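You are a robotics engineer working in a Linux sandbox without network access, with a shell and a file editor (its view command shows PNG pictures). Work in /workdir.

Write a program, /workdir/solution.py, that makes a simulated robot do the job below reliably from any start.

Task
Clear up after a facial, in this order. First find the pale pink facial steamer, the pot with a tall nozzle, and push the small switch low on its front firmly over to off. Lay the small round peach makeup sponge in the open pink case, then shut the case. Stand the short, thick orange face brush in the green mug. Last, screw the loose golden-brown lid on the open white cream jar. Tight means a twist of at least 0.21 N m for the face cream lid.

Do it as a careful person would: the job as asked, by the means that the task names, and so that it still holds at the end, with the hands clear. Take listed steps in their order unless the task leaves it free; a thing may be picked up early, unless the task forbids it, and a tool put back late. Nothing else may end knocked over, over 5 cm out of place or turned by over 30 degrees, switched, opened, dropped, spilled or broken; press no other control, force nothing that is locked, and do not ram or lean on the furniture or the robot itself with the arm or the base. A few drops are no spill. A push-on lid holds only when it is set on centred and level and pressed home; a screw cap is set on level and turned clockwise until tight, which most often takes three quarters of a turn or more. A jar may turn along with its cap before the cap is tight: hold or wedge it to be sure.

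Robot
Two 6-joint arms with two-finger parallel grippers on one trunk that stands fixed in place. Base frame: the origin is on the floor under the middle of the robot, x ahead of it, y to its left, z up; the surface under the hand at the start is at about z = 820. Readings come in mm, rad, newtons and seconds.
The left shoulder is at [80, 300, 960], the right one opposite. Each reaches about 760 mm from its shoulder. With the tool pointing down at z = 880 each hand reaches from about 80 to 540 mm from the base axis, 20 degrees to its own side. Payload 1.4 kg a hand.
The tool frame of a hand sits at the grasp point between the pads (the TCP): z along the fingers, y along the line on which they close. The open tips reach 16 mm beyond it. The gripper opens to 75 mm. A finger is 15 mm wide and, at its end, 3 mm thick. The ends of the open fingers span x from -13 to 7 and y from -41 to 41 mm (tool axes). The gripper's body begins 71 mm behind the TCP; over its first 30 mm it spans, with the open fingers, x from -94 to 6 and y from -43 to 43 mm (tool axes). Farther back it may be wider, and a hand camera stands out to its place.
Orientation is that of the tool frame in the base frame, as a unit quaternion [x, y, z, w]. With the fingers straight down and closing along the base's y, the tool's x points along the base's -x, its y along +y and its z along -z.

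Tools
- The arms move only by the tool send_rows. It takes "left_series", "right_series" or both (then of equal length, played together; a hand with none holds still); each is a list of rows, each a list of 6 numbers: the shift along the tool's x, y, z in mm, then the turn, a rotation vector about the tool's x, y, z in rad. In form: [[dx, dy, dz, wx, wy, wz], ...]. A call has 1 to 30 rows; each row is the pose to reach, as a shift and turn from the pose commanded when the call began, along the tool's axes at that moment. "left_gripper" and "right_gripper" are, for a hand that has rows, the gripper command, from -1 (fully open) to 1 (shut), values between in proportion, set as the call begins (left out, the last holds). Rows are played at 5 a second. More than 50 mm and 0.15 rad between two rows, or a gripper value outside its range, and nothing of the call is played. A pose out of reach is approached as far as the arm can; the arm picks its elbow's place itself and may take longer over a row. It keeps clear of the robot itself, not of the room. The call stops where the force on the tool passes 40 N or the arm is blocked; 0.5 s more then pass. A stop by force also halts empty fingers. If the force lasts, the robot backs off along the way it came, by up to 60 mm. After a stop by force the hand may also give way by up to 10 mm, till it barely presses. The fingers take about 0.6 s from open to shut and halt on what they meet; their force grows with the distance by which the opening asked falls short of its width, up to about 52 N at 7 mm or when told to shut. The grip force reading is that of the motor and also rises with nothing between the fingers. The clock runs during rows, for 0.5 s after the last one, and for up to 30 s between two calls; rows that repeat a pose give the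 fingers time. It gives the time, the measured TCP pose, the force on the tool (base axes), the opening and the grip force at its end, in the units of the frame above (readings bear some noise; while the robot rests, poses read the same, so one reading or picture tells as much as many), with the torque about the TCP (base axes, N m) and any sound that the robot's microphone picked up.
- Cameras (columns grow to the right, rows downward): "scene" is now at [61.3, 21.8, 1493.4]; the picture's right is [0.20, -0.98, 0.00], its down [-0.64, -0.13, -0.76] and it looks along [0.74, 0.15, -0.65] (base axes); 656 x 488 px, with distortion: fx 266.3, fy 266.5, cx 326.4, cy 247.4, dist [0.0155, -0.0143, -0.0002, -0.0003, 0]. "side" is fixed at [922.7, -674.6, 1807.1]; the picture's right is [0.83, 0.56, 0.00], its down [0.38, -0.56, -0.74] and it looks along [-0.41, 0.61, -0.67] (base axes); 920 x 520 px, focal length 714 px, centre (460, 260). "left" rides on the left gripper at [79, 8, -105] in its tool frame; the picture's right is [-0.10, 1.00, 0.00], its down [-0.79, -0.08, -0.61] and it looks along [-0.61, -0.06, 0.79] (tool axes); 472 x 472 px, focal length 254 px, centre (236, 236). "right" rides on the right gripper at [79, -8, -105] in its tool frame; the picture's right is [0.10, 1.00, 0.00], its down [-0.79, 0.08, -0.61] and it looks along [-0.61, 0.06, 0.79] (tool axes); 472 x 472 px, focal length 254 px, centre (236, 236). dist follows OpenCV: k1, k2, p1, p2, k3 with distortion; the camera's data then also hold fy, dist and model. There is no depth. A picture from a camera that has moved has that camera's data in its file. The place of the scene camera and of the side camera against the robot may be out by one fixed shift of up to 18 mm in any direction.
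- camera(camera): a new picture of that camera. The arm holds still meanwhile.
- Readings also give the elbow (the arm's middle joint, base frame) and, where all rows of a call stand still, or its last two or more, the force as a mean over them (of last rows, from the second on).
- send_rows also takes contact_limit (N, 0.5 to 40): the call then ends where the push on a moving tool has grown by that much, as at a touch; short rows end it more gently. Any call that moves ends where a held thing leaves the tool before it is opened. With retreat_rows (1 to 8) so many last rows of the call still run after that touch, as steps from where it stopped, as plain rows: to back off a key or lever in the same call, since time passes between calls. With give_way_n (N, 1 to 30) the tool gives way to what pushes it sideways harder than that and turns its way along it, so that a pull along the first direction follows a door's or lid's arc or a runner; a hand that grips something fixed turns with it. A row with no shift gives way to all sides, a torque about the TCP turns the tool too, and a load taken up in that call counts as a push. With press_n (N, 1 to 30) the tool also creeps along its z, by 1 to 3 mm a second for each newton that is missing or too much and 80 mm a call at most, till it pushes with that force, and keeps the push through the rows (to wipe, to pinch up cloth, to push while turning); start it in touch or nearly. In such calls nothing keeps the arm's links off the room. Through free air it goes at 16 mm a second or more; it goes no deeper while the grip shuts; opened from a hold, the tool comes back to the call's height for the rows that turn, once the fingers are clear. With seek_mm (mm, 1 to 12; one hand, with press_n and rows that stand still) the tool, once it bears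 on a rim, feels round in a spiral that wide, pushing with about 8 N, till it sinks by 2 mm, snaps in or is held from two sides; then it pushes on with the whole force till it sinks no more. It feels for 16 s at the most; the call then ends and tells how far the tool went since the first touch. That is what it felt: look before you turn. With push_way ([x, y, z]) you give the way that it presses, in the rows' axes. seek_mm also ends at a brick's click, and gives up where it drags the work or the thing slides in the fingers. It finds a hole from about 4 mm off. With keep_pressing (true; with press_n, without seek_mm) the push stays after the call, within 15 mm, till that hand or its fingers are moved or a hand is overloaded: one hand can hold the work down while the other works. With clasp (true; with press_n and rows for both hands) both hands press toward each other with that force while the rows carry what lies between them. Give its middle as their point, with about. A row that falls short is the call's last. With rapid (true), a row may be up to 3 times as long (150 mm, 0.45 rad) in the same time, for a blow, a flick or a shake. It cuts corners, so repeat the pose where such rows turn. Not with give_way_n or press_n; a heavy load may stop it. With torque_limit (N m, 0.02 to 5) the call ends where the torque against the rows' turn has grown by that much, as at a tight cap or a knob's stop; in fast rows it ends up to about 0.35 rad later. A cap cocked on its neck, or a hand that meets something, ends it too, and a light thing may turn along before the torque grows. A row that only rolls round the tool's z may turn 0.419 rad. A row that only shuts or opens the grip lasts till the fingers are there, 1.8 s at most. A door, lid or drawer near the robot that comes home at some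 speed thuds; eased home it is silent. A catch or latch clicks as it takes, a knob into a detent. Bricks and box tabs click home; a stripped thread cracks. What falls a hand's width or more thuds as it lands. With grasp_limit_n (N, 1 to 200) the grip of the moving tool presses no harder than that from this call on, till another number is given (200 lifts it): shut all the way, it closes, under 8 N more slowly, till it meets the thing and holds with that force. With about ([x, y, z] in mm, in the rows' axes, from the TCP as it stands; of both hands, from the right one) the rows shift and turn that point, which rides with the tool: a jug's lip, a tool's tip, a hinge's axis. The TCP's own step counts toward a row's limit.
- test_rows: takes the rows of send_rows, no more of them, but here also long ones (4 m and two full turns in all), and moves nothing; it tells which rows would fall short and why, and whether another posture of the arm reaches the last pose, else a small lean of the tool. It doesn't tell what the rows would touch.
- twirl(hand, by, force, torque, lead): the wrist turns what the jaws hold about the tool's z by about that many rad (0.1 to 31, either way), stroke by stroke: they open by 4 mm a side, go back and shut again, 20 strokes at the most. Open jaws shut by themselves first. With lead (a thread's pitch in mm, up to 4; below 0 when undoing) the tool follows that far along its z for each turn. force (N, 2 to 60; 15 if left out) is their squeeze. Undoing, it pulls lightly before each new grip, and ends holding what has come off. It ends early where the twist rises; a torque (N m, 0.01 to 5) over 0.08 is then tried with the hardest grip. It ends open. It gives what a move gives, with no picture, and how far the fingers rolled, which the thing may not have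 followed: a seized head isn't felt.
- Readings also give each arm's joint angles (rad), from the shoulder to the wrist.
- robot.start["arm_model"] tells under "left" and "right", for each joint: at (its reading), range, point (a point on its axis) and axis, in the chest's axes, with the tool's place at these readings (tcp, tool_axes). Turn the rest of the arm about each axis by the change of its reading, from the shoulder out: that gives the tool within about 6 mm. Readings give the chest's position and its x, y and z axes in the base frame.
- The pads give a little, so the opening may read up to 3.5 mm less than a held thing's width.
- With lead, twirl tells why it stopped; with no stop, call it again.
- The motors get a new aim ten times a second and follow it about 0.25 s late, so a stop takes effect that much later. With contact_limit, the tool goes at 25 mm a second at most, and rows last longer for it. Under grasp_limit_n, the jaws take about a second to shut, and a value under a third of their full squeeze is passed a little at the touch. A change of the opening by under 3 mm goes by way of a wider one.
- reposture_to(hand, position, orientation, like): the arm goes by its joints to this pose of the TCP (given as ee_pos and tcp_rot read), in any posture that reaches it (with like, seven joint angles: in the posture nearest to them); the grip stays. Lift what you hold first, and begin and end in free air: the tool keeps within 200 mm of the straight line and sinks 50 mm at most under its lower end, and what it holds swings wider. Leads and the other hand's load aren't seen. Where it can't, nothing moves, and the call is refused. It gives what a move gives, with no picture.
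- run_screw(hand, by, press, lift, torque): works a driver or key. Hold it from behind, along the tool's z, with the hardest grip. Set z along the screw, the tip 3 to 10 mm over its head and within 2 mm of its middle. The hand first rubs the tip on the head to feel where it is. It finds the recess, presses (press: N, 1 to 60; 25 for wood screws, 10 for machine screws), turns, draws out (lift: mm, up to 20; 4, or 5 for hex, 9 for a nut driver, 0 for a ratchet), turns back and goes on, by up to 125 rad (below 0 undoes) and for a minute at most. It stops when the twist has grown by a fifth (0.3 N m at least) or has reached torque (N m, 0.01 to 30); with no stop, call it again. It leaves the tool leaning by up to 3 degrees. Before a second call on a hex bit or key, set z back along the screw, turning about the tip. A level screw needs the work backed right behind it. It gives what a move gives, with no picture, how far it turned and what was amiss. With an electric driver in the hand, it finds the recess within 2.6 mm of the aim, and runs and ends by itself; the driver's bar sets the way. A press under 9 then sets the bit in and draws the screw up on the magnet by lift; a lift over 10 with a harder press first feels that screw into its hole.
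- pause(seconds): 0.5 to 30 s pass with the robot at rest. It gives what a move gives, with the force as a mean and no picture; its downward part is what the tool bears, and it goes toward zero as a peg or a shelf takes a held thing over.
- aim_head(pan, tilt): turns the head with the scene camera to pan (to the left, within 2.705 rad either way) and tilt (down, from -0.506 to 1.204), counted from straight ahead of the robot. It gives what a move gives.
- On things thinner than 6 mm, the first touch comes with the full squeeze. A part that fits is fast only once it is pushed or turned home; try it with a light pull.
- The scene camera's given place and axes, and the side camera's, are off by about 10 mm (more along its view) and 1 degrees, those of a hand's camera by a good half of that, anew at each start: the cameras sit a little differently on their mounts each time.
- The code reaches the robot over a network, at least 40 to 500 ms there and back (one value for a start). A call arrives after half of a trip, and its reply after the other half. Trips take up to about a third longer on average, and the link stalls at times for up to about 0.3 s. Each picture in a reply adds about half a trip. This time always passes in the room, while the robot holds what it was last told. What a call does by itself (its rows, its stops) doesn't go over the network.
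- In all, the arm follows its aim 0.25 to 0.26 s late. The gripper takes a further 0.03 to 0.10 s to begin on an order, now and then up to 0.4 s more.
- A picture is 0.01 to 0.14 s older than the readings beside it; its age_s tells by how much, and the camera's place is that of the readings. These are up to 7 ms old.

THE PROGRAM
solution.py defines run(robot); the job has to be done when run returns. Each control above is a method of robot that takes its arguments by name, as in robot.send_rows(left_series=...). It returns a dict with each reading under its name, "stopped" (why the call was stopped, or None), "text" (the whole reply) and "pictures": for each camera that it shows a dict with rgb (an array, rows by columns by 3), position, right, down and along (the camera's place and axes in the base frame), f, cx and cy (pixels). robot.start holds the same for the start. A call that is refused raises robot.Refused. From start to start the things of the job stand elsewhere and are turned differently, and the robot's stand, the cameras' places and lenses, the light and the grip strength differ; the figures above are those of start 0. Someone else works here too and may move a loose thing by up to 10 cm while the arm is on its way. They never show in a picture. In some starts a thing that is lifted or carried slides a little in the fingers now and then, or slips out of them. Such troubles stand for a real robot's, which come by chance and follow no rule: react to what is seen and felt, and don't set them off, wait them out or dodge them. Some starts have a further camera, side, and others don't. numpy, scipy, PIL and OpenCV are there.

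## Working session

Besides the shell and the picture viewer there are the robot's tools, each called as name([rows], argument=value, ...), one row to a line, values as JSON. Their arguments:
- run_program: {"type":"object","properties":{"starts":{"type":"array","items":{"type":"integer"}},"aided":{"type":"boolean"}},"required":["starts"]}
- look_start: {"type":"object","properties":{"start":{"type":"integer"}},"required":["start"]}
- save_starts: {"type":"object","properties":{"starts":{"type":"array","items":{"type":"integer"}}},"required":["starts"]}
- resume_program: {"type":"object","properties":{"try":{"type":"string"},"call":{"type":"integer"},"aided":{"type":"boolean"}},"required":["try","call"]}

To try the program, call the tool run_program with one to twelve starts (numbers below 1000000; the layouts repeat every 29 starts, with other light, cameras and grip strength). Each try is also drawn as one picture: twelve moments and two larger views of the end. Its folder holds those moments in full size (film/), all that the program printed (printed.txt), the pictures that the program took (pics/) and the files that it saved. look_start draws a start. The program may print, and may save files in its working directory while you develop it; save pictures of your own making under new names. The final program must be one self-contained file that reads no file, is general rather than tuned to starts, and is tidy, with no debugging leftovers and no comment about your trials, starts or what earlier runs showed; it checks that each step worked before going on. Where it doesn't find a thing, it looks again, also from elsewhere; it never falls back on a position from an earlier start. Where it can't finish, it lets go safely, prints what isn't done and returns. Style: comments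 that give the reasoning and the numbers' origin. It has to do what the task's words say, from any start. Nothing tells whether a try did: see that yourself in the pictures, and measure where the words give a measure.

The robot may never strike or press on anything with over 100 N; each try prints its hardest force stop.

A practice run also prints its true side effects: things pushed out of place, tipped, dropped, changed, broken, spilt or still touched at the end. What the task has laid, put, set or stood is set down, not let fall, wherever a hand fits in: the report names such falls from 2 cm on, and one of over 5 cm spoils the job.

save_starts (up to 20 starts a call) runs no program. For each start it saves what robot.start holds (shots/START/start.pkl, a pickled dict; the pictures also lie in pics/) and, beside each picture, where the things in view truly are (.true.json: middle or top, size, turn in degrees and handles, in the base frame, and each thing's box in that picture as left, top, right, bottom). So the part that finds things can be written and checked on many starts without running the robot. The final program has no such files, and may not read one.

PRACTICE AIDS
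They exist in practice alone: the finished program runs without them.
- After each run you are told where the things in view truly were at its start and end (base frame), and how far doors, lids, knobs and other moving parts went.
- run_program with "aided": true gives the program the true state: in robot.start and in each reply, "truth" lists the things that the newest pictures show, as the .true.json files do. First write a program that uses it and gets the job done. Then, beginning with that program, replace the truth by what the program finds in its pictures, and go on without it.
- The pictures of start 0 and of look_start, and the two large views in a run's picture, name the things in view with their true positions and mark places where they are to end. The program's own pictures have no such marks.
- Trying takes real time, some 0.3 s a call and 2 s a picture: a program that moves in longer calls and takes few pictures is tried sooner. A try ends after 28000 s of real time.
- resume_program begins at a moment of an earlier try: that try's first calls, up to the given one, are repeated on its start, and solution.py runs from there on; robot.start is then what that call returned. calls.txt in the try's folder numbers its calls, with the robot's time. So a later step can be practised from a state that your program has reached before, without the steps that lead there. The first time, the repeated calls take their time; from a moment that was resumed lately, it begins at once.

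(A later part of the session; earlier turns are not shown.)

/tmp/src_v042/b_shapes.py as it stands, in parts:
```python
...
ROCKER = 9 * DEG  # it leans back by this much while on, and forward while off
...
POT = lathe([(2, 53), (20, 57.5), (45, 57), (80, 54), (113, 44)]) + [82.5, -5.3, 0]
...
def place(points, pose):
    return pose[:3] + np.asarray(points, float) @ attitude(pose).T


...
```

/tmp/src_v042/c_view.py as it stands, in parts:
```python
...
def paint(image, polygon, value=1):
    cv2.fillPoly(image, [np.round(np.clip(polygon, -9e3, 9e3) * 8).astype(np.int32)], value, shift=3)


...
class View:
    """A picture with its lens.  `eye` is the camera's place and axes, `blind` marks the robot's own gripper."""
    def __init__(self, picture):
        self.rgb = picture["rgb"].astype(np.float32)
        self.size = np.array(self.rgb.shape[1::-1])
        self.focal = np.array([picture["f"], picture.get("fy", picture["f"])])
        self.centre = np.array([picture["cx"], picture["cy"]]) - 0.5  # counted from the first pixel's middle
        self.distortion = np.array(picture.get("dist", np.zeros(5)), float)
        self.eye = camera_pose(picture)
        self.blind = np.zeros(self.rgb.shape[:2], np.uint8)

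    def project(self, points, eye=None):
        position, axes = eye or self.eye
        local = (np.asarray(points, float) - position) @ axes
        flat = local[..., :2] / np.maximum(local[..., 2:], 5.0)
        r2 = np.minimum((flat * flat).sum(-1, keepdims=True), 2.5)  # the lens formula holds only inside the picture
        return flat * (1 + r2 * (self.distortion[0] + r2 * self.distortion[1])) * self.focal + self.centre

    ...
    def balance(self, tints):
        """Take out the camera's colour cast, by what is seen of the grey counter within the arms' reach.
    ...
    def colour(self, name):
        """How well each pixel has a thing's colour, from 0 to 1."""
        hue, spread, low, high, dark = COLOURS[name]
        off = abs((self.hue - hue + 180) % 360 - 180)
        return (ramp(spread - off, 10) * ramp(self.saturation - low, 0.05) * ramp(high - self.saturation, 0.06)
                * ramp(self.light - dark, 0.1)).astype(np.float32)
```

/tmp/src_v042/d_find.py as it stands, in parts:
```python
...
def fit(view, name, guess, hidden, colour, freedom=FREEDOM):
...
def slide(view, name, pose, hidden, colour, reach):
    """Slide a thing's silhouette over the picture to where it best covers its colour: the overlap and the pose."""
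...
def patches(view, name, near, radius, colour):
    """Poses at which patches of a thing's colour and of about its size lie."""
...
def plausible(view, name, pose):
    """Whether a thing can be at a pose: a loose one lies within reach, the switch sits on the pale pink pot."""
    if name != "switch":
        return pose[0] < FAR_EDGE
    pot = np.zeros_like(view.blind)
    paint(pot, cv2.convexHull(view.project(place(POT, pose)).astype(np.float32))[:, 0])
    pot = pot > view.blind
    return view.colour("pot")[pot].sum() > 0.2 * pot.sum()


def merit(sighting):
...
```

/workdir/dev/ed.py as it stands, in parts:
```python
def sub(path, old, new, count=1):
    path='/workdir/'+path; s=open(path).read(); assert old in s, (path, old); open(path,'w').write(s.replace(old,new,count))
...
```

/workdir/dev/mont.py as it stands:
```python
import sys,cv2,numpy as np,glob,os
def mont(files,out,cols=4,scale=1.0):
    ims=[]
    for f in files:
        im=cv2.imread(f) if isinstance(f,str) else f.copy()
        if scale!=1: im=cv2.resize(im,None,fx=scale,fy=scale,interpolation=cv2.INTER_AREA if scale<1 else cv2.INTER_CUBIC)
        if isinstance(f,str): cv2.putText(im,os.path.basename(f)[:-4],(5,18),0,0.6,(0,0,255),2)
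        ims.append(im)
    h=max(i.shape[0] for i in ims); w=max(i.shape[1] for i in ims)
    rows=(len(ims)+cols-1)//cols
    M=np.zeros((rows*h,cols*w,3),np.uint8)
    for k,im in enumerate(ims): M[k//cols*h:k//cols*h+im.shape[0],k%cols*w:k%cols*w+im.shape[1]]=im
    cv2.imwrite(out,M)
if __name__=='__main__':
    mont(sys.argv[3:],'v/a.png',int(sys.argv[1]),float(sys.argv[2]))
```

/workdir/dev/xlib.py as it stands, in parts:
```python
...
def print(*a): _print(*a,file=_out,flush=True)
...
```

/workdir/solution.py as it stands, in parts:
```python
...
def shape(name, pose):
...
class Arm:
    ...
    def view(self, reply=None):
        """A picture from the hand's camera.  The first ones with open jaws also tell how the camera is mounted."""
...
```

View /workdir/v/a.png

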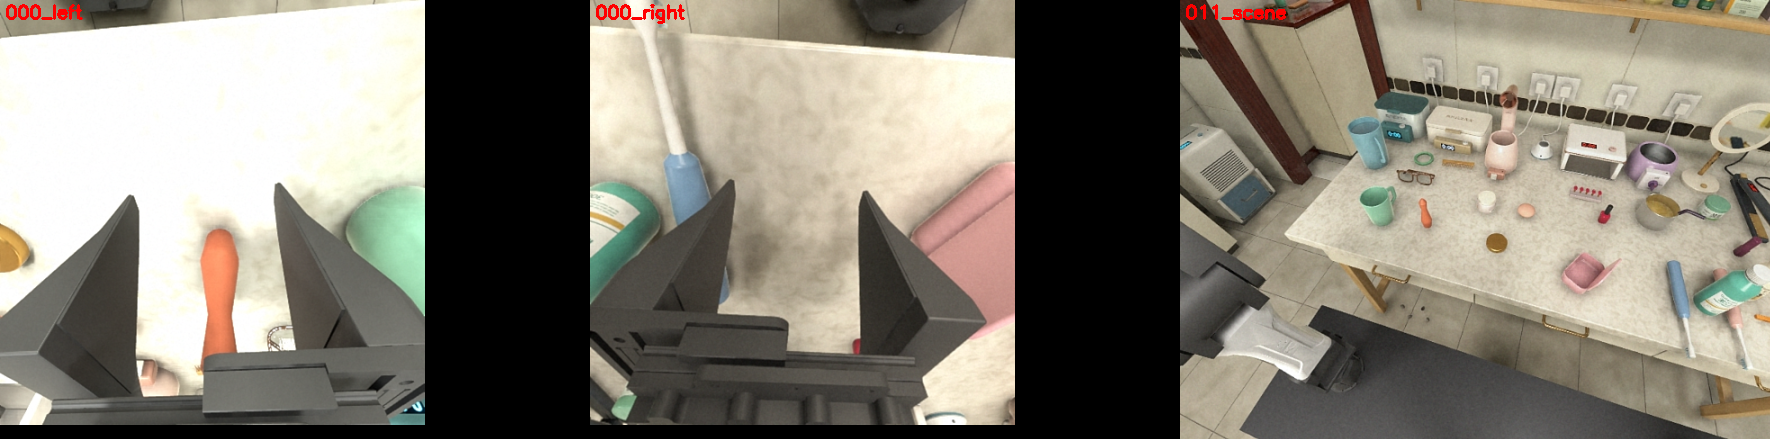

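```bash
cd /workdir; cat > dev/expo.py <<'E'
import glob,cv2,numpy as np,sys,os
for d in sys.argv[1:]:
    print(d)
    for f in sorted(glob.glob(d+'/pics/*_left.png'))[:30]:
        im=cv2.imread(f).astype(float); g=im.mean(-1)
        print(os.path.basename(f),'mean %.0f lin %.3f med %.0f burnt %.2f palm %.1f  centre %.0f'%(g.mean(),((g/255)**2.2).mean(),np.median(g),(im[:200].min(-1)>248).mean(),g[410:440,260:350].mean(), g[118:354,118:354].mean()))
E
python3 dev/expo.py runs/046_start339 runs/045_start325 runs/046_start340; cat dev/show.py
```

```text
runs/046_start339
000_left.png mean 190 lin 0.629 med 246 burnt 0.68 palm 106.7  centre 212
015_left.png mean 189 lin 0.626 med 242 burnt 0.79 palm 103.8  centre 198
026_left.png mean 189 lin 0.626 med 244 burnt 0.76 palm 99.3  centre 197
037_left.png mean 182 lin 0.589 med 230 burnt 0.46 palm 90.2  centre 187
040_left.png mean 185 lin 0.607 med 228 burnt 0.47 palm 82.2  centre 205
050_left.png mean 197 lin 0.670 med 251 burnt 0.70 palm 97.4  centre 217
061_left.png mean 198 lin 0.674 med 252 burnt 0.72 palm 98.6  centre 218
072_left.png mean 188 lin 0.624 med 235 burnt 0.53 palm 85.2  centre 208
075_left.png mean 186 lin 0.610 med 232 burnt 0.49 palm 85.2  centre 205
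086_left.png mean 192 lin 0.641 med 245 burnt 0.59 palm 92.2  centre 211
095_left.png mean 187 lin 0.613 med 233 burnt 0.51 palm 85.6  centre 205
105_left.png mean 182 lin 0.585 med 221 burnt 0.39 palm 79.6  centre 200
114_left.png mean 185 lin 0.601 med 228 burnt 0.47 palm 83.1  centre 203
123_left.png mean 189 lin 0.625 med 239 burnt 0.54 palm 87.4  centre 207
runs/045_start325
000_left.png mean 166 lin 0.485 med 195 burnt 0.02 palm 58.2  centre 184
015_left.png mean 155 lin 0.422 med 170 burnt 0.08 palm 48.5  centre 153
018_left.png mean 181 lin 0.574 med 205 burnt 0.48 palm 62.4  centre 176
020_left.png mean 173 lin 0.524 med 197 burnt 0.10 palm 49.6  centre 175
023_left.png mean 153 lin 0.416 med 168 burnt 0.05 palm 38.0  centre 156
025_left.png mean 165 lin 0.484 med 186 burnt 0.11 palm 45.1  centre 169
028_left.png mean 162 lin 0.439 med 185 burnt 0.02 palm 47.0  centre 149
031_left.png mean 170 lin 0.488 med 196 burnt 0.03 palm 50.4  centre 148
044_left.png mean 172 lin 0.498 med 196 burnt 0.04 palm 50.7  centre 159
048_left.png mean 167 lin 0.496 med 192 burnt 0.04 palm 43.6  centre 160
054_left.png mean 184 lin 0.599 med 226 burnt 0.38 palm 48.6  centre 172
063_left.png mean 155 lin 0.429 med 166 burnt 0.18 palm 41.4  centre 131
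068_left.png mean 141 lin 0.356 med 148 burnt 0.02 palm 36.0  centre 114
079_left.png mean 161 lin 0.466 med 181 burnt 0.18 palm 38.9  centre 154
112_left.png mean 166 lin 0.479 med 184 burnt 0.06 palm 53.7  centre 152
117_left.png mean 174 lin 0.526 med 193 burnt 0.22 palm 57.4  centre 162
129_left.png mean 151 lin 0.397 med 164 burnt 0.01 palm 46.7  centre 138
131_left.png mean 156 lin 0.428 med 171 burnt 0.09 palm 48.8  centre 143
138_left.png mean 156 lin 0.431 med 171 burnt 0.08 palm 48.9  centre 147
140_left.png mean 167 lin 0.496 med 194 burnt 0.00 palm 41.4  centre 159
142_left.png mean 175 lin 0.545 med 209 burnt 0.04 palm 43.9  centre 165
154_left.png mean 160 lin 0.451 med 189 burnt 0.00 palm 52.7  centre 151
156_left.png mean 163 lin 0.465 med 191 burnt 0.01 palm 52.8  centre 153
172_left.png mean 170 lin 0.523 med 190 burnt 0.34 palm 38.1  centre 179
174_left.png mean 183 lin 0.584 med 216 burnt 0.39 palm 49.9  centre 171
176_left.png mean 166 lin 0.479 med 195 burnt 0.00 palm 43.1  centre 153
191_left.png mean 169 lin 0.500 med 199 burnt 0.00 palm 43.6  centre 166
193_left.png mean 185 lin 0.597 med 223 burnt 0.12 palm 60.5  centre 179
195_left.png mean 175 lin 0.529 med 210 burnt 0.00 palm 56.4  centre 166
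219_left.png mean 145 lin 0.392 med 162 burnt 0.09 palm 38.4  centre 163
runs/046_start340
000_left.png mean 111 lin 0.208 med 133 burnt 0.00 palm 35.0  centre 126
015_left.png mean 114 lin 0.229 med 122 burnt 0.00 palm 31.6  centre 106
026_left.png mean 110 lin 0.212 med 118 burnt 0.00 palm 30.0  centre 103
028_left.png mean 127 lin 0.280 med 142 burnt 0.00 palm 32.3  centre 127
031_left.png mean 127 lin 0.279 med 151 burnt 0.00 palm 36.1  centre 131
033_left.png mean 127 lin 0.297 med 138 burnt 0.04 palm 26.8  centre 125
036_left.png mean 111 lin 0.214 med 120 burnt 0.00 palm 24.6  centre 117
040_left.png mean 139 lin 0.321 med 161 burnt 0.00 palm 40.9  centre 131
044_left.png mean 128 lin 0.265 med 148 burnt 0.00 palm 35.0  centre 114
056_left.png mean 120 lin 0.230 med 138 burnt 0.00 palm 33.4  centre 112
060_left.png mean 140 lin 0.354 med 149 burnt 0.04 palm 30.5  centre 128
062_left.png mean 136 lin 0.335 med 146 burnt 0.03 palm 28.6  centre 120
072_left.png mean 114 lin 0.233 med 113 burnt 0.00 palm 25.5  centre 88
075_left.png mean 117 lin 0.249 med 116 burnt 0.00 palm 27.0  centre 89
087_left.png mean 122 lin 0.262 med 136 burnt 0.00 palm 27.2  centre 112
121_left.png mean 104 lin 0.183 med 116 burnt 0.00 palm 20.4  centre 102
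124_left.png mean 125 lin 0.275 med 141 burnt 0.00 palm 26.7  centre 124
133_left.png mean 89 lin 0.134 med 98 burnt 0.00 palm 25.0  centre 88
135_left.png mean 95 lin 0.154 med 104 burnt 0.00 palm 27.5  centre 94
149_left.png mean 103 lin 0.186 med 113 burnt 0.00 palm 29.8  centre 98
151_left.png mean 137 lin 0.328 med 164 burnt 0.00 palm 34.1  centre 128
153_left.png mean 138 lin 0.329 med 165 burnt 0.00 palm 34.3  centre 126
163_left.png mean 134 lin 0.313 med 160 burnt 0.00 palm 35.1  centre 121
165_left.png mean 131 lin 0.296 med 156 burnt 0.00 palm 33.7  centre 118
184_left.png mean 121 lin 0.273 med 138 burnt 0.00 palm 18.7  centre 118
187_left.png mean 130 lin 0.288 med 156 burnt 0.00 palm 35.2  centre 128
189_left.png mean 141 lin 0.346 med 170 burnt 0.00 palm 39.0  centre 137
204_left.png mean 124 lin 0.268 med 149 burnt 0.00 palm 35.1  centre 128
206_left.png mean 142 lin 0.347 med 171 burnt 0.00 palm 40.8  centre 142
208_left.png mean 134 lin 0.308 med 162 burnt 0.00 palm 37.8  centre 131
from lib import *
def load(d):
    items,looks=pickle.load(open(f'runs/{d}/log.pkl','rb')); return items,looks
def view_of(items,lk):
    r=items[lk['n']][2]; v=View(r['pictures'][lk['camera']]); v.eye=lk['eye']
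    v.blind=np.unpackbits(lk['blind']).reshape(v.rgb.shape[:2]) if lk['blind'].size*8==v.blind.size else v.blind
    v.balance(list(lk.get("tints",[]))); return v
if __name__=='__main__':
    items,looks=load(sys.argv[1]); ims=[]
    for lk in looks:
        if str(lk['n']) in sys.argv[3:] or len(sys.argv)==3:
            v=view_of(items,lk); n=sys.argv[2]
            if n=='all': im=draw(v,[Fake(k,p) for k,p in lk['belief'].items() if ((np.vstack(shape(k,p))-v.eye[0])@v.eye[1][:,2]).min()>10],1)
            else:
                if n not in lk['belief'] or not v.shows(v.project(middle(n,lk['belief'][n])),v.blind*0): continue
                s=Fake(n,lk['belief'][n])
                for f in lk['found']:
                    if f[0]==n and f[1] is not None: s.pixels=f[4]; s.weight=np.ones(len(f[4]))
                im=crop(v,s,380,14)
            cv2.putText(im,str(lk['n']),(5,18),0,.6,(0,0,255),2); ims.append(im)
    mont(ims,'v/a.png',4)
```

save_starts(starts=[1000,1001,1002,1003,1004,1005,1006,1007,1008,1009,1010,1011,1012,1013,1014,1015,1016,1017,1018,1019])

```text
shots/1000: start.pkl, pics/000_scene.true.json, pics/000_right.true.json, pics/000_left.true.json, pics/000_side.true.json
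shots/1001: start.pkl, pics/000_scene.true.json, pics/000_right.true.json, pics/000_left.true.json, pics/000_side.true.json
shots/1002: start.pkl, pics/000_scene.true.json, pics/000_right.true.json, pics/000_left.true.json, pics/000_side.true.json
shots/1003: start.pkl, pics/000_scene.true.json, pics/000_right.true.json, pics/000_left.true.json, pics/000_side.true.json
shots/1004: start.pkl, pics/000_scene.true.json, pics/000_right.true.json, pics/000_left.true.json, pics/000_side.true.json
shots/1005: start.pkl, pics/000_scene.true.json, pics/000_right.true.json, pics/000_left.true.json, pics/000_side.true.json
shots/1006: start.pkl, pics/000_scene.true.json, pics/000_right.true.json, pics/000_left.true.json, pics/000_side.true.json
shots/1007: start.pkl, pics/000_scene.true.json, pics/000_right.true.json, pics/000_left.true.json, pics/000_side.true.json
shots/1008: start.pkl, pics/000_scene.true.json, pics/000_right.true.json, pics/000_left.true.json, pics/000_side.true.json
shots/1009: start.pkl, pics/000_scene.true.json, pics/000_right.true.json, pics/000_left.true.json, pics/000_side.true.json
shots/1010: start.pkl, pics/000_scene.true.json, pics/000_right.true.json, pics/000_left.true.json, pics/000_side.true.json
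shots/1011: start.pkl, pics/000_scene.true.json, pics/000_right.true.json, pics/000_left.true.json, pics/000_side.true.json
shots/1012: start.pkl, pics/000_scene.true.json, pics/000_right.true.json, pics/000_left.true.json, pics/000_side.true.json
shots/1013: start.pkl, pics/000_scene.true.json, pics/000_right.true.json, pics/000_left.true.json, pics/000_side.true.json
shots/1014: start.pkl, pics/000_scene.true.json, pics/000_right.true.json, pics/000_left.true.json, pics/000_side.true.json
shots/1015: start.pkl, pics/000_scene.true.json, pics/000_right.true.json, pics/000_left.true.json, pics/000_side.true.json
shots/1016: start.pkl, pics/000_scene.true.json, pics/000_right.true.json, pics/000_left.true.json, pics/000_side.true.json
shots/1017: start.pkl, pics/000_scene.true.json, pics/000_right.true.json, pics/000_left.true.json, pics/000_side.true.json
shots/1018: start.pkl, pics/000_scene.true.json, pics/000_right.true.json, pics/000_left.true.json, pics/000_side.true.json
shots/1019: start.pkl, pics/000_scene.true.json, pics/000_right.true.json, pics/000_left.true.json, pics/000_side.true.json
```

```bash
cd /workdir; cat dev/lib.py; cat > dev/t339.py <<'E'
from lib import *
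import json
def load(f):
    p=json.load(open(f[:-4]+'.json')); p['rgb']=cv2.imread(f)[...,::-1]; return View(p)
tints=[]
for n in ('075','086','095','105','123'):
    v=load(f'runs/046_start339/pics/{n}_left.png'); v.blind[v.rgb.max(-1)<110]=1; v.blind=cv2.morphologyEx(v.blind,cv2.MORPH_OPEN,np.ones((9,9),np.uint8)); v.balance(tints)
    near=np.array([726,165,820,0,0,0,ROCKER]); col=v.colour('switch')*(v.blind==0)
    for pose in patches(v,'switch',near,150,col):
        o,q=slide(v,'switch',pose,v.blind,col,25)
        if o<0.4: continue
        pot=np.zeros_like(v.blind); paint(pot,cv2.convexHull(v.project(place(POT,q)).astype(np.float32))[:,0]); pot=pot>v.blind
        s=fit(v,'switch',q,v.blind,col)
        print(n,round(o,2),q[:3].round(),'pot share %.2f'%v.colour('pot')[pot].mean(),'burnt %.2f'%(v.rgb.max(-1)[pot]>252).mean(), s and (round(s.overlap,2),round(s.support,2)))
E
python3 dev/t339.py
```

```text
import pickle,sys,glob,json,time,os
sys.path.insert(0,'/workdir/dev'); sys.path.insert(0,'/workdir')
from mont import mont
for _f in sorted(glob.glob('/workdir/src/[a-y]_*.py')): exec(compile(open(_f).read(),_f,'exec'))
np.set_printoptions(suppress=True,precision=2,linewidth=200)
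def poses_of(T):
    """true poses from a list of truth entries"""
    D={}
    for t in T: D[t['name']+('_top' if 'top' in t else '')]=t
    P={}
    for k,n in(('makeup sponge','sponge'),('silicone face brush','brush'),('face cream lid','lid'),('face cream jar','jar')):
        if k in D: P[n]=standing(*D[k]['centre'][:2])
    if 'tooth mug' in D: t=D['tooth mug']; P['mug']=standing(*(np.array(t['centre'])-17.5*heading(t['yaw']*DEG))[:2],t['yaw']*DEG)
    if 'mint mug_top' in D: P['mug']=standing(*D['mint mug_top']['top'][:2],D['mint mug_top']['yaw']*DEG)
    if 'travel soap case lid' in D:
        t=D['travel soap case lid']; ax=np.array(t['axis']); yaw=math.atan2(-ax[1],-ax[0])
        c=np.array(t['pivot'])-34*heading(yaw+math.pi/2); P['case']=standing(c[0],c[1],yaw,t['now']*DEG)
    for k in('travel soap case','travel soap case_top'):
        if k in D and 'case' in P: t=D[k]; P['case'][:2]=t.get('centre',t.get('top'))[:2]
    if 'steamer switch' in D:
        t=D['steamer switch']; P['switch']=standing(*t['pivot'][:2],0,t['now']*DEG)
    return P
def start_truth(i):
    T=[]
    for j in (i%29,i%29+29):
        for f in glob.glob(f'/workdir/shots/{j}/pics/*.true.json'): T+=json.load(open(f))['things']
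    P=poses_of(T); P.setdefault('mug',standing(450,520)); P.setdefault('lid',standing(P['sponge'][0]-140,P['sponge'][1]+60))
    return P
def draw(view,items,scale=2,box=None):
    im=cv2.resize(view.rgb[...,::-1].astype(np.uint8),None,fx=scale,fy=scale,interpolation=cv2.INTER_CUBIC)
    for s in items:
        if s is None: continue
        for h in hulls(view,s.name,s.pose): cv2.polylines(im,[(((h+.5)*scale-.5)*16).astype(np.int32)],True,(255,0,0),1,cv2.LINE_AA,4)
        if hasattr(s,'pixels') and scale>2:
            for p,w in zip(s.pixels,s.weight):
                if w>.3: cv2.circle(im,tuple((((p+.5)*scale-.5)*16).astype(int).tolist()),16,(0,0,255),-1,cv2.LINE_AA,4)
    if box is not None: im=im[max(0,int(box[1]*scale)):int(box[3]*scale),max(0,int(box[0]*scale)):int(box[2]*scale)]
    return im
def crop(view,s,out=380,pad=10):
    r=np.vstack(hulls(view,s.name,s.pose)); c=(r.min(0)+r.max(0))/2; h=(r.max(0)-r.min(0)).max()/2+pad; k=out/(2*h)
    M=np.float32([[k,0,out/2-k*c[0]],[0,k,out/2-k*c[1]]])
    im=cv2.warpAffine(view.rgb[...,::-1].astype(np.uint8),M,(out,out),flags=cv2.INTER_CUBIC)
    f=lambda p:((np.asarray(p)-c)*k+out/2)*16
    for hh in hulls(view,s.name,s.pose): cv2.polylines(im,[f(hh).astype(np.int32)],True,(255,0,0),1,cv2.LINE_AA,4)
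    if hasattr(s,'pixels'):
        for p,w in zip(s.pixels,s.weight):
            if w>.3: cv2.circle(im,tuple(f(p).astype(int).tolist()),20,(0,0,255),-1,cv2.LINE_AA,4)
    return im
class Fake:
    def __init__(s,name,pose): s.name=name; s.pose=pose
075 0.66 [769. 159. 820.] pot share 0.16 burnt 0.85 (0.72, np.float64(0.5))
075 0.7 [756. 158. 820.] pot share 0.17 burnt 0.83 (0.7, np.float64(0.66))
086 0.52 [770. 154. 820.] pot share 0.10 burnt 0.92 (0.59, np.float64(0.58))
095 0.67 [765. 154. 820.] pot share 0.15 burnt 0.85 (0.71, np.float64(0.53))
105 0.69 [767. 152. 820.] pot share 0.18 burnt 0.82 (0.75, np.float64(0.51))
105 0.75 [756. 152. 820.] pot share 0.20 burnt 0.80 (0.76, np.float64(0.64))
105 0.75 [753. 153. 820.] pot share 0.20 burnt 0.80 (0.76, np.float64(0.65))
123 0.62 [768. 154. 820.] pot share 0.13 burnt 0.89 (0.67, np.float64(0.44))
123 0.64 [752. 154. 820.] pot share 0.14 burnt 0.86 (0.65, np.float64(0.62))
```

save_starts(starts=[1020,1021,1022,1023,1024,1025,1026,1027,1028,1029,1030,1031,1032,1033,1034,1035,1036,1037,1038,1039])

```text
shots/1020: start.pkl, pics/000_scene.true.json, pics/000_right.true.json, pics/000_left.true.json, pics/000_side.true.json
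shots/1021: start.pkl, pics/000_scene.true.json, pics/000_right.true.json, pics/000_left.true.json, pics/000_side.true.json
shots/1022: start.pkl, pics/000_scene.true.json, pics/000_right.true.json, pics/000_left.true.json, pics/000_side.true.json
shots/1023: start.pkl, pics/000_scene.true.json, pics/000_right.true.json, pics/000_left.true.json, pics/000_side.true.json
shots/1024: start.pkl, pics/000_scene.true.json, pics/000_right.true.json, pics/000_left.true.json, pics/000_side.true.json
shots/1025: start.pkl, pics/000_scene.true.json, pics/000_right.true.json, pics/000_left.true.json, pics/000_side.true.json
shots/1026: start.pkl, pics/000_scene.true.json, pics/000_right.true.json, pics/000_left.true.json, pics/000_side.true.json
shots/1027: start.pkl, pics/000_scene.true.json, pics/000_right.true.json, pics/000_left.true.json, pics/000_side.true.json
shots/1028: start.pkl, pics/000_scene.true.json, pics/000_right.true.json, pics/000_left.true.json, pics/000_side.true.json
shots/1029: start.pkl, pics/000_scene.true.json, pics/000_right.true.json, pics/000_left.true.json, pics/000_side.true.json
shots/1030: start.pkl, pics/000_scene.true.json, pics/000_right.true.json, pics/000_left.true.json, pics/000_side.true.json
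shots/1031: start.pkl, pics/000_scene.true.json, pics/000_right.true.json, pics/000_left.true.json, pics/000_side.true.json
shots/1032: start.pkl, pics/000_scene.true.json, pics/000_right.true.json, pics/000_left.true.json, pics/000_side.true.json
shots/1033: start.pkl, pics/000_scene.true.json, pics/000_right.true.json, pics/000_left.true.json, pics/000_side.true.json
shots/1034: start.pkl, pics/000_scene.true.json, pics/000_right.true.json, pics/000_left.true.json, pics/000_side.true.json
shots/1035: start.pkl, pics/000_scene.true.json, pics/000_right.true.json, pics/000_left.true.json, pics/000_side.true.json
shots/1036: start.pkl, pics/000_scene.true.json, pics/000_right.true.json, pics/000_left.true.json, pics/000_side.true.json
shots/1037: start.pkl, pics/000_scene.true.json, pics/000_right.true.json, pics/000_left.true.json, pics/000_side.true.json
shots/1038: start.pkl, pics/000_scene.true.json, pics/000_right.true.json, pics/000_left.true.json, pics/000_side.true.json
shots/1039: start.pkl, pics/000_scene.true.json, pics/000_right.true.json, pics/000_left.true.json, pics/000_side.true.json
```

save_starts(starts=[1040,1041,1042,1043,1044,1045,1046,1047,1048,1049,1050,1051,1052,1053,1054,1055,1056,1057,1058,1059])

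```text
shots/1040: start.pkl, pics/000_scene.true.json, pics/000_right.true.json, pics/000_left.true.json, pics/000_side.true.json
shots/1041: start.pkl, pics/000_scene.true.json, pics/000_right.true.json, pics/000_left.true.json, pics/000_side.true.json
shots/1042: start.pkl, pics/000_scene.true.json, pics/000_right.true.json, pics/000_left.true.json, pics/000_side.true.json
shots/1043: start.pkl, pics/000_scene.true.json, pics/000_right.true.json, pics/000_left.true.json, pics/000_side.true.json
shots/1044: start.pkl, pics/000_scene.true.json, pics/000_right.true.json, pics/000_left.true.json, pics/000_side.true.json
shots/1045: start.pkl, pics/000_scene.true.json, pics/000_right.true.json, pics/000_left.true.json, pics/000_side.true.json
shots/1046: start.pkl, pics/000_scene.true.json, pics/000_right.true.json, pics/000_left.true.json, pics/000_side.true.json
shots/1047: start.pkl, pics/000_scene.true.json, pics/000_right.true.json, pics/000_left.true.json, pics/000_side.true.json
shots/1048: start.pkl, pics/000_scene.true.json, pics/000_right.true.json, pics/000_left.true.json, pics/000_side.true.json
shots/1049: start.pkl, pics/000_scene.true.json, pics/000_right.true.json, pics/000_left.true.json, pics/000_side.true.json
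shots/1050: start.pkl, pics/000_scene.true.json, pics/000_right.true.json, pics/000_left.true.json, pics/000_side.true.json
shots/1051: start.pkl, pics/000_scene.true.json, pics/000_right.true.json, pics/000_left.true.json, pics/000_side.true.json
shots/1052: start.pkl, pics/000_scene.true.json, pics/000_right.true.json, pics/000_left.true.json, pics/000_side.true.json
shots/1053: start.pkl, pics/000_scene.true.json, pics/000_right.true.json, pics/000_left.true.json, pics/000_side.true.json
shots/1054: start.pkl, pics/000_scene.true.json, pics/000_right.true.json, pics/000_left.true.json, pics/000_side.true.json
shots/1055: start.pkl, pics/000_scene.true.json, pics/000_right.true.json, pics/000_left.true.json, pics/000_side.true.json
shots/1056: start.pkl, pics/000_scene.true.json, pics/000_right.true.json, pics/000_left.true.json, pics/000_side.true.json
shots/1057: start.pkl, pics/000_scene.true.json, pics/000_right.true.json, pics/000_left.true.json, pics/000_side.true.json
shots/1058: start.pkl, pics/000_scene.true.json, pics/000_right.true.json, pics/000_left.true.json, pics/000_side.true.json
shots/1059: start.pkl, pics/000_scene.true.json, pics/000_right.true.json, pics/000_left.true.json, pics/000_side.true.json
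```

```bash
cd /workdir; cat > dev/expo2.py <<'E'
import glob,cv2,numpy as np,sys,os
R={c:[] for c in('left','right','scene')}
for d in glob.glob('shots/*'):
    for c in R:
        im=cv2.imread(f'{d}/pics/000_{c}.png').astype(float); t=im[60:220,100:372] if c!='scene' else im
        med=np.median(t.reshape(-1,3),0)
        R[c].append((round(im.mean()),int(os.path.basename(d)),round(float((t.min(-1)>248).mean()),2),round(float((t.max(-1)>252).mean()),2),round(float(np.log(med[2]/med[0])),2)))
for c in R:
    r=sorted(R[c]); print(c,len(r),'dark',r[:4],'\n   bright',r[-7:]); r=sorted(R[c],key=lambda x:x[4]); print('   cast',r[:3],r[-3:])
E
python3 dev/expo2.py
```

```text
left 120 dark [(95, 57, 0.0, 0.0, 0.24), (99, 1031, 0.0, 0.0, 0.11), (103, 15, 0.0, 0.0, 0.18), (105, 1023, 0.0, 0.0, 0.25)] 
   bright [(154, 1001, 0.0, 0.0, 0.05), (155, 1011, 0.0, 0.0, 0.12), (158, 3, 0.0, 0.0, 0.01), (159, 1040, 0.0, 0.13, 0.16), (164, 55, 0.05, 0.06, 0.04), (168, 45, 0.13, 0.77, 0.09), (171, 1059, 0.02, 0.76, 0.11)]
   cast [(134, 13, 0.0, 0.0, -0.05), (110, 18, 0.0, 0.0, -0.01), (158, 3, 0.0, 0.0, 0.01)] [(140, 32, 0.0, 0.0, 0.29), (129, 1039, 0.0, 0.03, 0.34), (119, 4, 0.0, 0.0, 0.61)]
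right 120 dark [(104, 1010, 0.0, 0.0, 0.06), (105, 6, 0.0, 0.0, 0.29), (106, 1016, 0.0, 0.0, 0.2), (106, 1058, 0.0, 0.0, 0.25)] 
   bright [(162, 11, 0.0, 0.02, 0.09), (162, 19, 0.0, 0.23, 0.2), (163, 55, 0.0, 0.0, 0.03), (163, 1051, 0.0, 0.22, 0.21), (164, 1028, 0.01, 0.23, 0.23), (169, 1020, 0.02, 0.37, 0.16), (171, 1059, 0.1, 0.32, 0.1)]
   cast [(144, 1036, 0.0, 0.0, -0.03), (146, 26, 0.0, 0.0, 0.0), (139, 29, 0.0, 0.0, 0.01)] [(105, 6, 0.0, 0.0, 0.29), (121, 1033, 0.0, 0.0, 0.3), (115, 1035, 0.0, 0.0, 0.31)]
scene 120 dark [(107, 18, 0.0, 0.0, 0.07), (110, 47, 0.0, 0.0, 0.16), (110, 50, 0.0, 0.0, 0.23), (112, 37, 0.0, 0.0, 0.24)] 
   bright [(158, 45, 0.01, 0.04, 0.13), (160, 5, 0.03, 0.1, 0.2), (161, 1059, 0.02, 0.04, 0.13), (162, 22, 0.02, 0.12, 0.25), (171, 44, 0.02, 0.22, 0.29), (173, 1011, 0.04, 0.15, 0.18), (183, 29, 0.18, 0.31, 0.11)]
   cast [(138, 1022, 0.0, 0.01, 0.03), (148, 11, 0.0, 0.01, 0.06), (131, 53, 0.0, 0.0, 0.06)] [(125, 1033, 0.0, 0.0, 0.33), (147, 1002, 0.0, 0.04, 0.34), (131, 23, 0.0, 0.02, 0.49)]
```

```bash
cd /workdir; cp -r src src_v046; cp solution.py solution_v046.py; python3 - <<'E'
import sys; sys.path.insert(0,'dev')
from ed import sub
sub('src/d_find.py','''    pot = pot > view.blind
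    return view.colour("pot")[pot].sum() > 0.2 * pot.sum()
''','''    pot = pot > view.blind
    # A bright camera burns out all of the pale pot but its shaded rim, so white counts little against it.
    return view.colour("pot")[pot].sum() > 0.2 * (1 - 0.7 * view.burnt[pot]).sum()
''')
sub('src/c_view.py','''        self.blind = np.zeros(self.rgb.shape[:2], np.uint8)
''','''        self.blind, self.burnt = np.zeros(self.rgb.shape[:2], np.uint8), self.rgb.max(-1) > 252
''')
E
./build.sh dev/full.py
```

```text
(no output)
```

run_program(starts=[339,338], aided=true)

```text
start 339: the program ran to its end; ended at 192 s after 86 calls; force stops 0; side effects: none; picture: runs/050_start339/film.png
truly, at the start (base frame, mm): steamer switch middle [726.0, 165.0, 836.0], turned to 9.0 degrees (shut -9.0, open 9.0); makeup sponge middle [610.0, 30.0, 834.0]; travel soap case top [436.0, -146.0, 823.0], turned 149.0 degrees; travel soap case lid middle [415.0, -181.0, 892.0], turned to 100.0 degrees (shut 0.0, open 140.0); silicone face brush middle [473.0, 306.0, 879.0], turned -63.0 degrees; mint mug top [459.0, 448.0, 824.0], turned -14.0 degrees; face cream jar middle [599.0, 156.0, 843.0], turned 158.0 degrees; electric toothbrush middle [419.0, -380.0, 840.0], turned -90.0 degrees; mouthwash bottle middle [450.0, -450.0, 904.0], turned -90.0 degrees; tooth mug middle [474.0, 444.0, 869.0], turned -14.0 degrees; travel soap case middle [436.0, -146.0, 838.0], turned 149.0 degrees; mouthwash cap middle [450.0, -450.0, 982.0], turned -90.0 degrees; electric toothbrush middle [429.0, -495.0, 840.0], turned -90.0 degrees; face cream lid middle [470.0, 90.0, 826.0], turned -90.0 degrees; nail polish cap middle [650.0, -200.0, 858.0], turned -90.0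 degrees; folded glasses middle [650.0, 420.0, 841.0], turned -85.0 degrees
truly, at the end (base frame, mm): steamer switch middle [726.0, 164.0, 836.0], turned to 9.0 degrees (shut -9.0, open 9.0); makeup sponge middle [610.0, 30.0, 834.0]; travel soap case top [436.0, -146.0, 823.0], turned 149.0 degrees; travel soap case lid middle [415.0, -181.0, 892.0], turned to 100.0 degrees (shut 0.0, open 140.0); silicone face brush middle [473.0, 306.0, 879.0], turned -63.0 degrees; face cream jar middle [701.0, 130.0, 843.0], turned 136.0 degrees; facial steamer middle [815.0, 160.0, 927.0], turned -90.0 degrees; comb middle [765.0, 310.0, 822.0], turned -82.0 degrees; face cream lid middle [470.0, 90.0, 826.0], turned -90.0 degrees; UV start key middle [842.0, 305.0, 865.0], slid to -0.0 (shut 0.0, open 3.0); folded glasses middle [650.0, 420.0, 841.0], turned -85.0 degrees; steamer nozzle middle [857.0, 160.0, 1056.0], turned to -0.0 degrees (shut 0.0, open 45.0); jade bangle middle [755.0, 440.0, 825.0], turned -90.0 degrees; gel nail tip middle [740.0, -107.0, 849.0], turned -90.0 degrees; gel nail tip middle [740.0, -126.0, 849.0], turned -90.0 degrees; toothbrush charger middle [925.0, 25.0, 841.0], turned -90.0 degrees
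truly, parts that move: steamer switch turns from -9 (shut) to 9 (open) degrees: 9 at the start, 9 to 9 on the way, 9 at the end; travel soap case lid turns from 0 (shut) to 140 (open) degrees: 100 at the start, 100 to 100 on the way, 100 at the end; hand soap pump slides from 0 (shut) to 12 (open) mm: -0 at the start, -0 to -0 on the way, -0 at the end; left bench drawer slides from 0 (shut) to 400 (open) mm: 0 at the start, 0 to 0 on the way, 0 at the end; steamer nozzle turns from 0 (shut) to 45 (open) degrees: -0 at the start, -0 to -0 on the way, -0 at the end; UV start key slides from 0 (shut) to 3 (open) mm: -0 at the start, -0 to -0 on the way, -0 at the end
! 11 the mug is not where it was expected
! 19 the mug is not where it was expected
! 29 the jar is not where it was expected
! 37 the jar is not where it was expected
! 45 the jar is not where it was expected
! 53 the jar is not where it was expected
! 60 the hand met something
! 65 the hand met something
! 70 the hand met something
! 75 the hand met something
! 80 the hand met something
! 85 the hand met something
Not done: switch the steamer off; lay the sponge in the case; shut the case; stand the brush in the mug; screw the lid tight on the jar; draw the hands clear.  Stopped because the hand met something.

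start 338: the program ran to its end; ended at 376 s after 177 calls; force stops 0; side effects: none; picture: runs/050_start338/film.png
truly, at the start (base frame, mm): steamer switch middle [726.0, 165.0, 836.0], turned to 9.0 degrees (shut -9.0, open 9.0); makeup sponge middle [610.0, 30.0, 834.0]; travel soap case top [538.0, -119.0, 823.0], turned -131.0 degrees; travel soap case lid middle [569.0, -146.0, 892.0], turned to 100.0 degrees (shut 0.0, open 140.0); silicone face brush middle [477.0, 322.0, 879.0], turned -87.0 degrees; mint mug top [448.0, 498.0, 824.0], turned -150.0 degrees; face cream jar middle [382.0, 226.0, 843.0], turned 120.0 degrees; electric toothbrush middle [419.0, -380.0, 840.0], turned -90.0 degrees; mouthwash bottle middle [450.0, -450.0, 904.0], turned -90.0 degrees; mouthwash cap middle [450.0, -450.0, 982.0], turned -90.0 degrees; tooth mug middle [434.0, 490.0, 869.0], turned -150.0 degrees; electric toothbrush middle [429.0, -495.0, 840.0], turned -90.0 degrees; face cream lid middle [470.0, 90.0, 826.0], turned -90.0 degrees; travel soap case middle [538.0, -119.0, 838.0], turned -131.0 degrees; nail polish cap middle [650.0, -200.0, 858.0], turned -90.0 degrees; folded glasses middle [650.0, 420.0, 841.0], turned -85.0 degrees
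truly, at the end (base frame, mm): steamer switch middle [726.0, 165.0, 836.0], turned to -9.0 degrees (shut -9.0, open 9.0); makeup sponge middle [536.0, -120.0, 838.0]; travel soap case top [533.0, -121.0, 823.0], turned -132.0 degrees; travel soap case lid middle [533.0, -120.0, 859.0], turned to 0.0 degrees (shut 0.0, open 140.0); silicone face brush middle [448.0, 496.0, 883.0], turned -52.0 degrees; mint mug top [448.0, 498.0, 824.0], turned -150.0 degrees; face cream jar middle [385.0, 221.0, 843.0], turned 113.0 degrees; mouthwash cap middle [450.0, -450.0, 982.0], turned -90.0 degrees; mouthwash bottle middle [450.0, -450.0, 904.0], turned -90.0 degrees; tooth mug middle [434.0, 490.0, 869.0], turned -150.0 degrees; toothbrush middle [450.0, -651.0, 827.0], turned -90.0 degrees; electric toothbrush middle [429.0, -495.0, 840.0], turned -90.0 degrees; hand soap bottle middle [520.0, -550.0, 886.0], turned -90.0 degrees
truly, parts that move: steamer switch turns from -9 (shut) to 9 (open) degrees: 9 at the start, -9 to 9 on the way, -9 at the end; travel soap case lid turns from 0 (shut) to 140 (open) degrees: 100 at the start, 0 to 100 on the way, 0 at the end; left bench drawer slides from 0 (shut) to 400 (open) mm: 0 at the start, 0 to 0 on the way, 0 at the end; middle bench drawer slides from 0 (shut) to 400 (open) mm: 0 at the start, 0 to 0 on the way, 0 at the end; steamer nozzle turns from 0 (shut) to 45 (open) degrees: -0 at the start, -0 to -0 on the way, -0 at the end; UV start key slides from 0 (shut) to 3 (open) mm: -0 at the start, -0 to -0 on the way, -0 at the end; ultrasonic start key slides from 0 (shut) to 3 (open) mm: -0 at the start, -0 to -0 on the way, -0 at the end
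All done.  The lid bore a twist of 0.31 N m.
```

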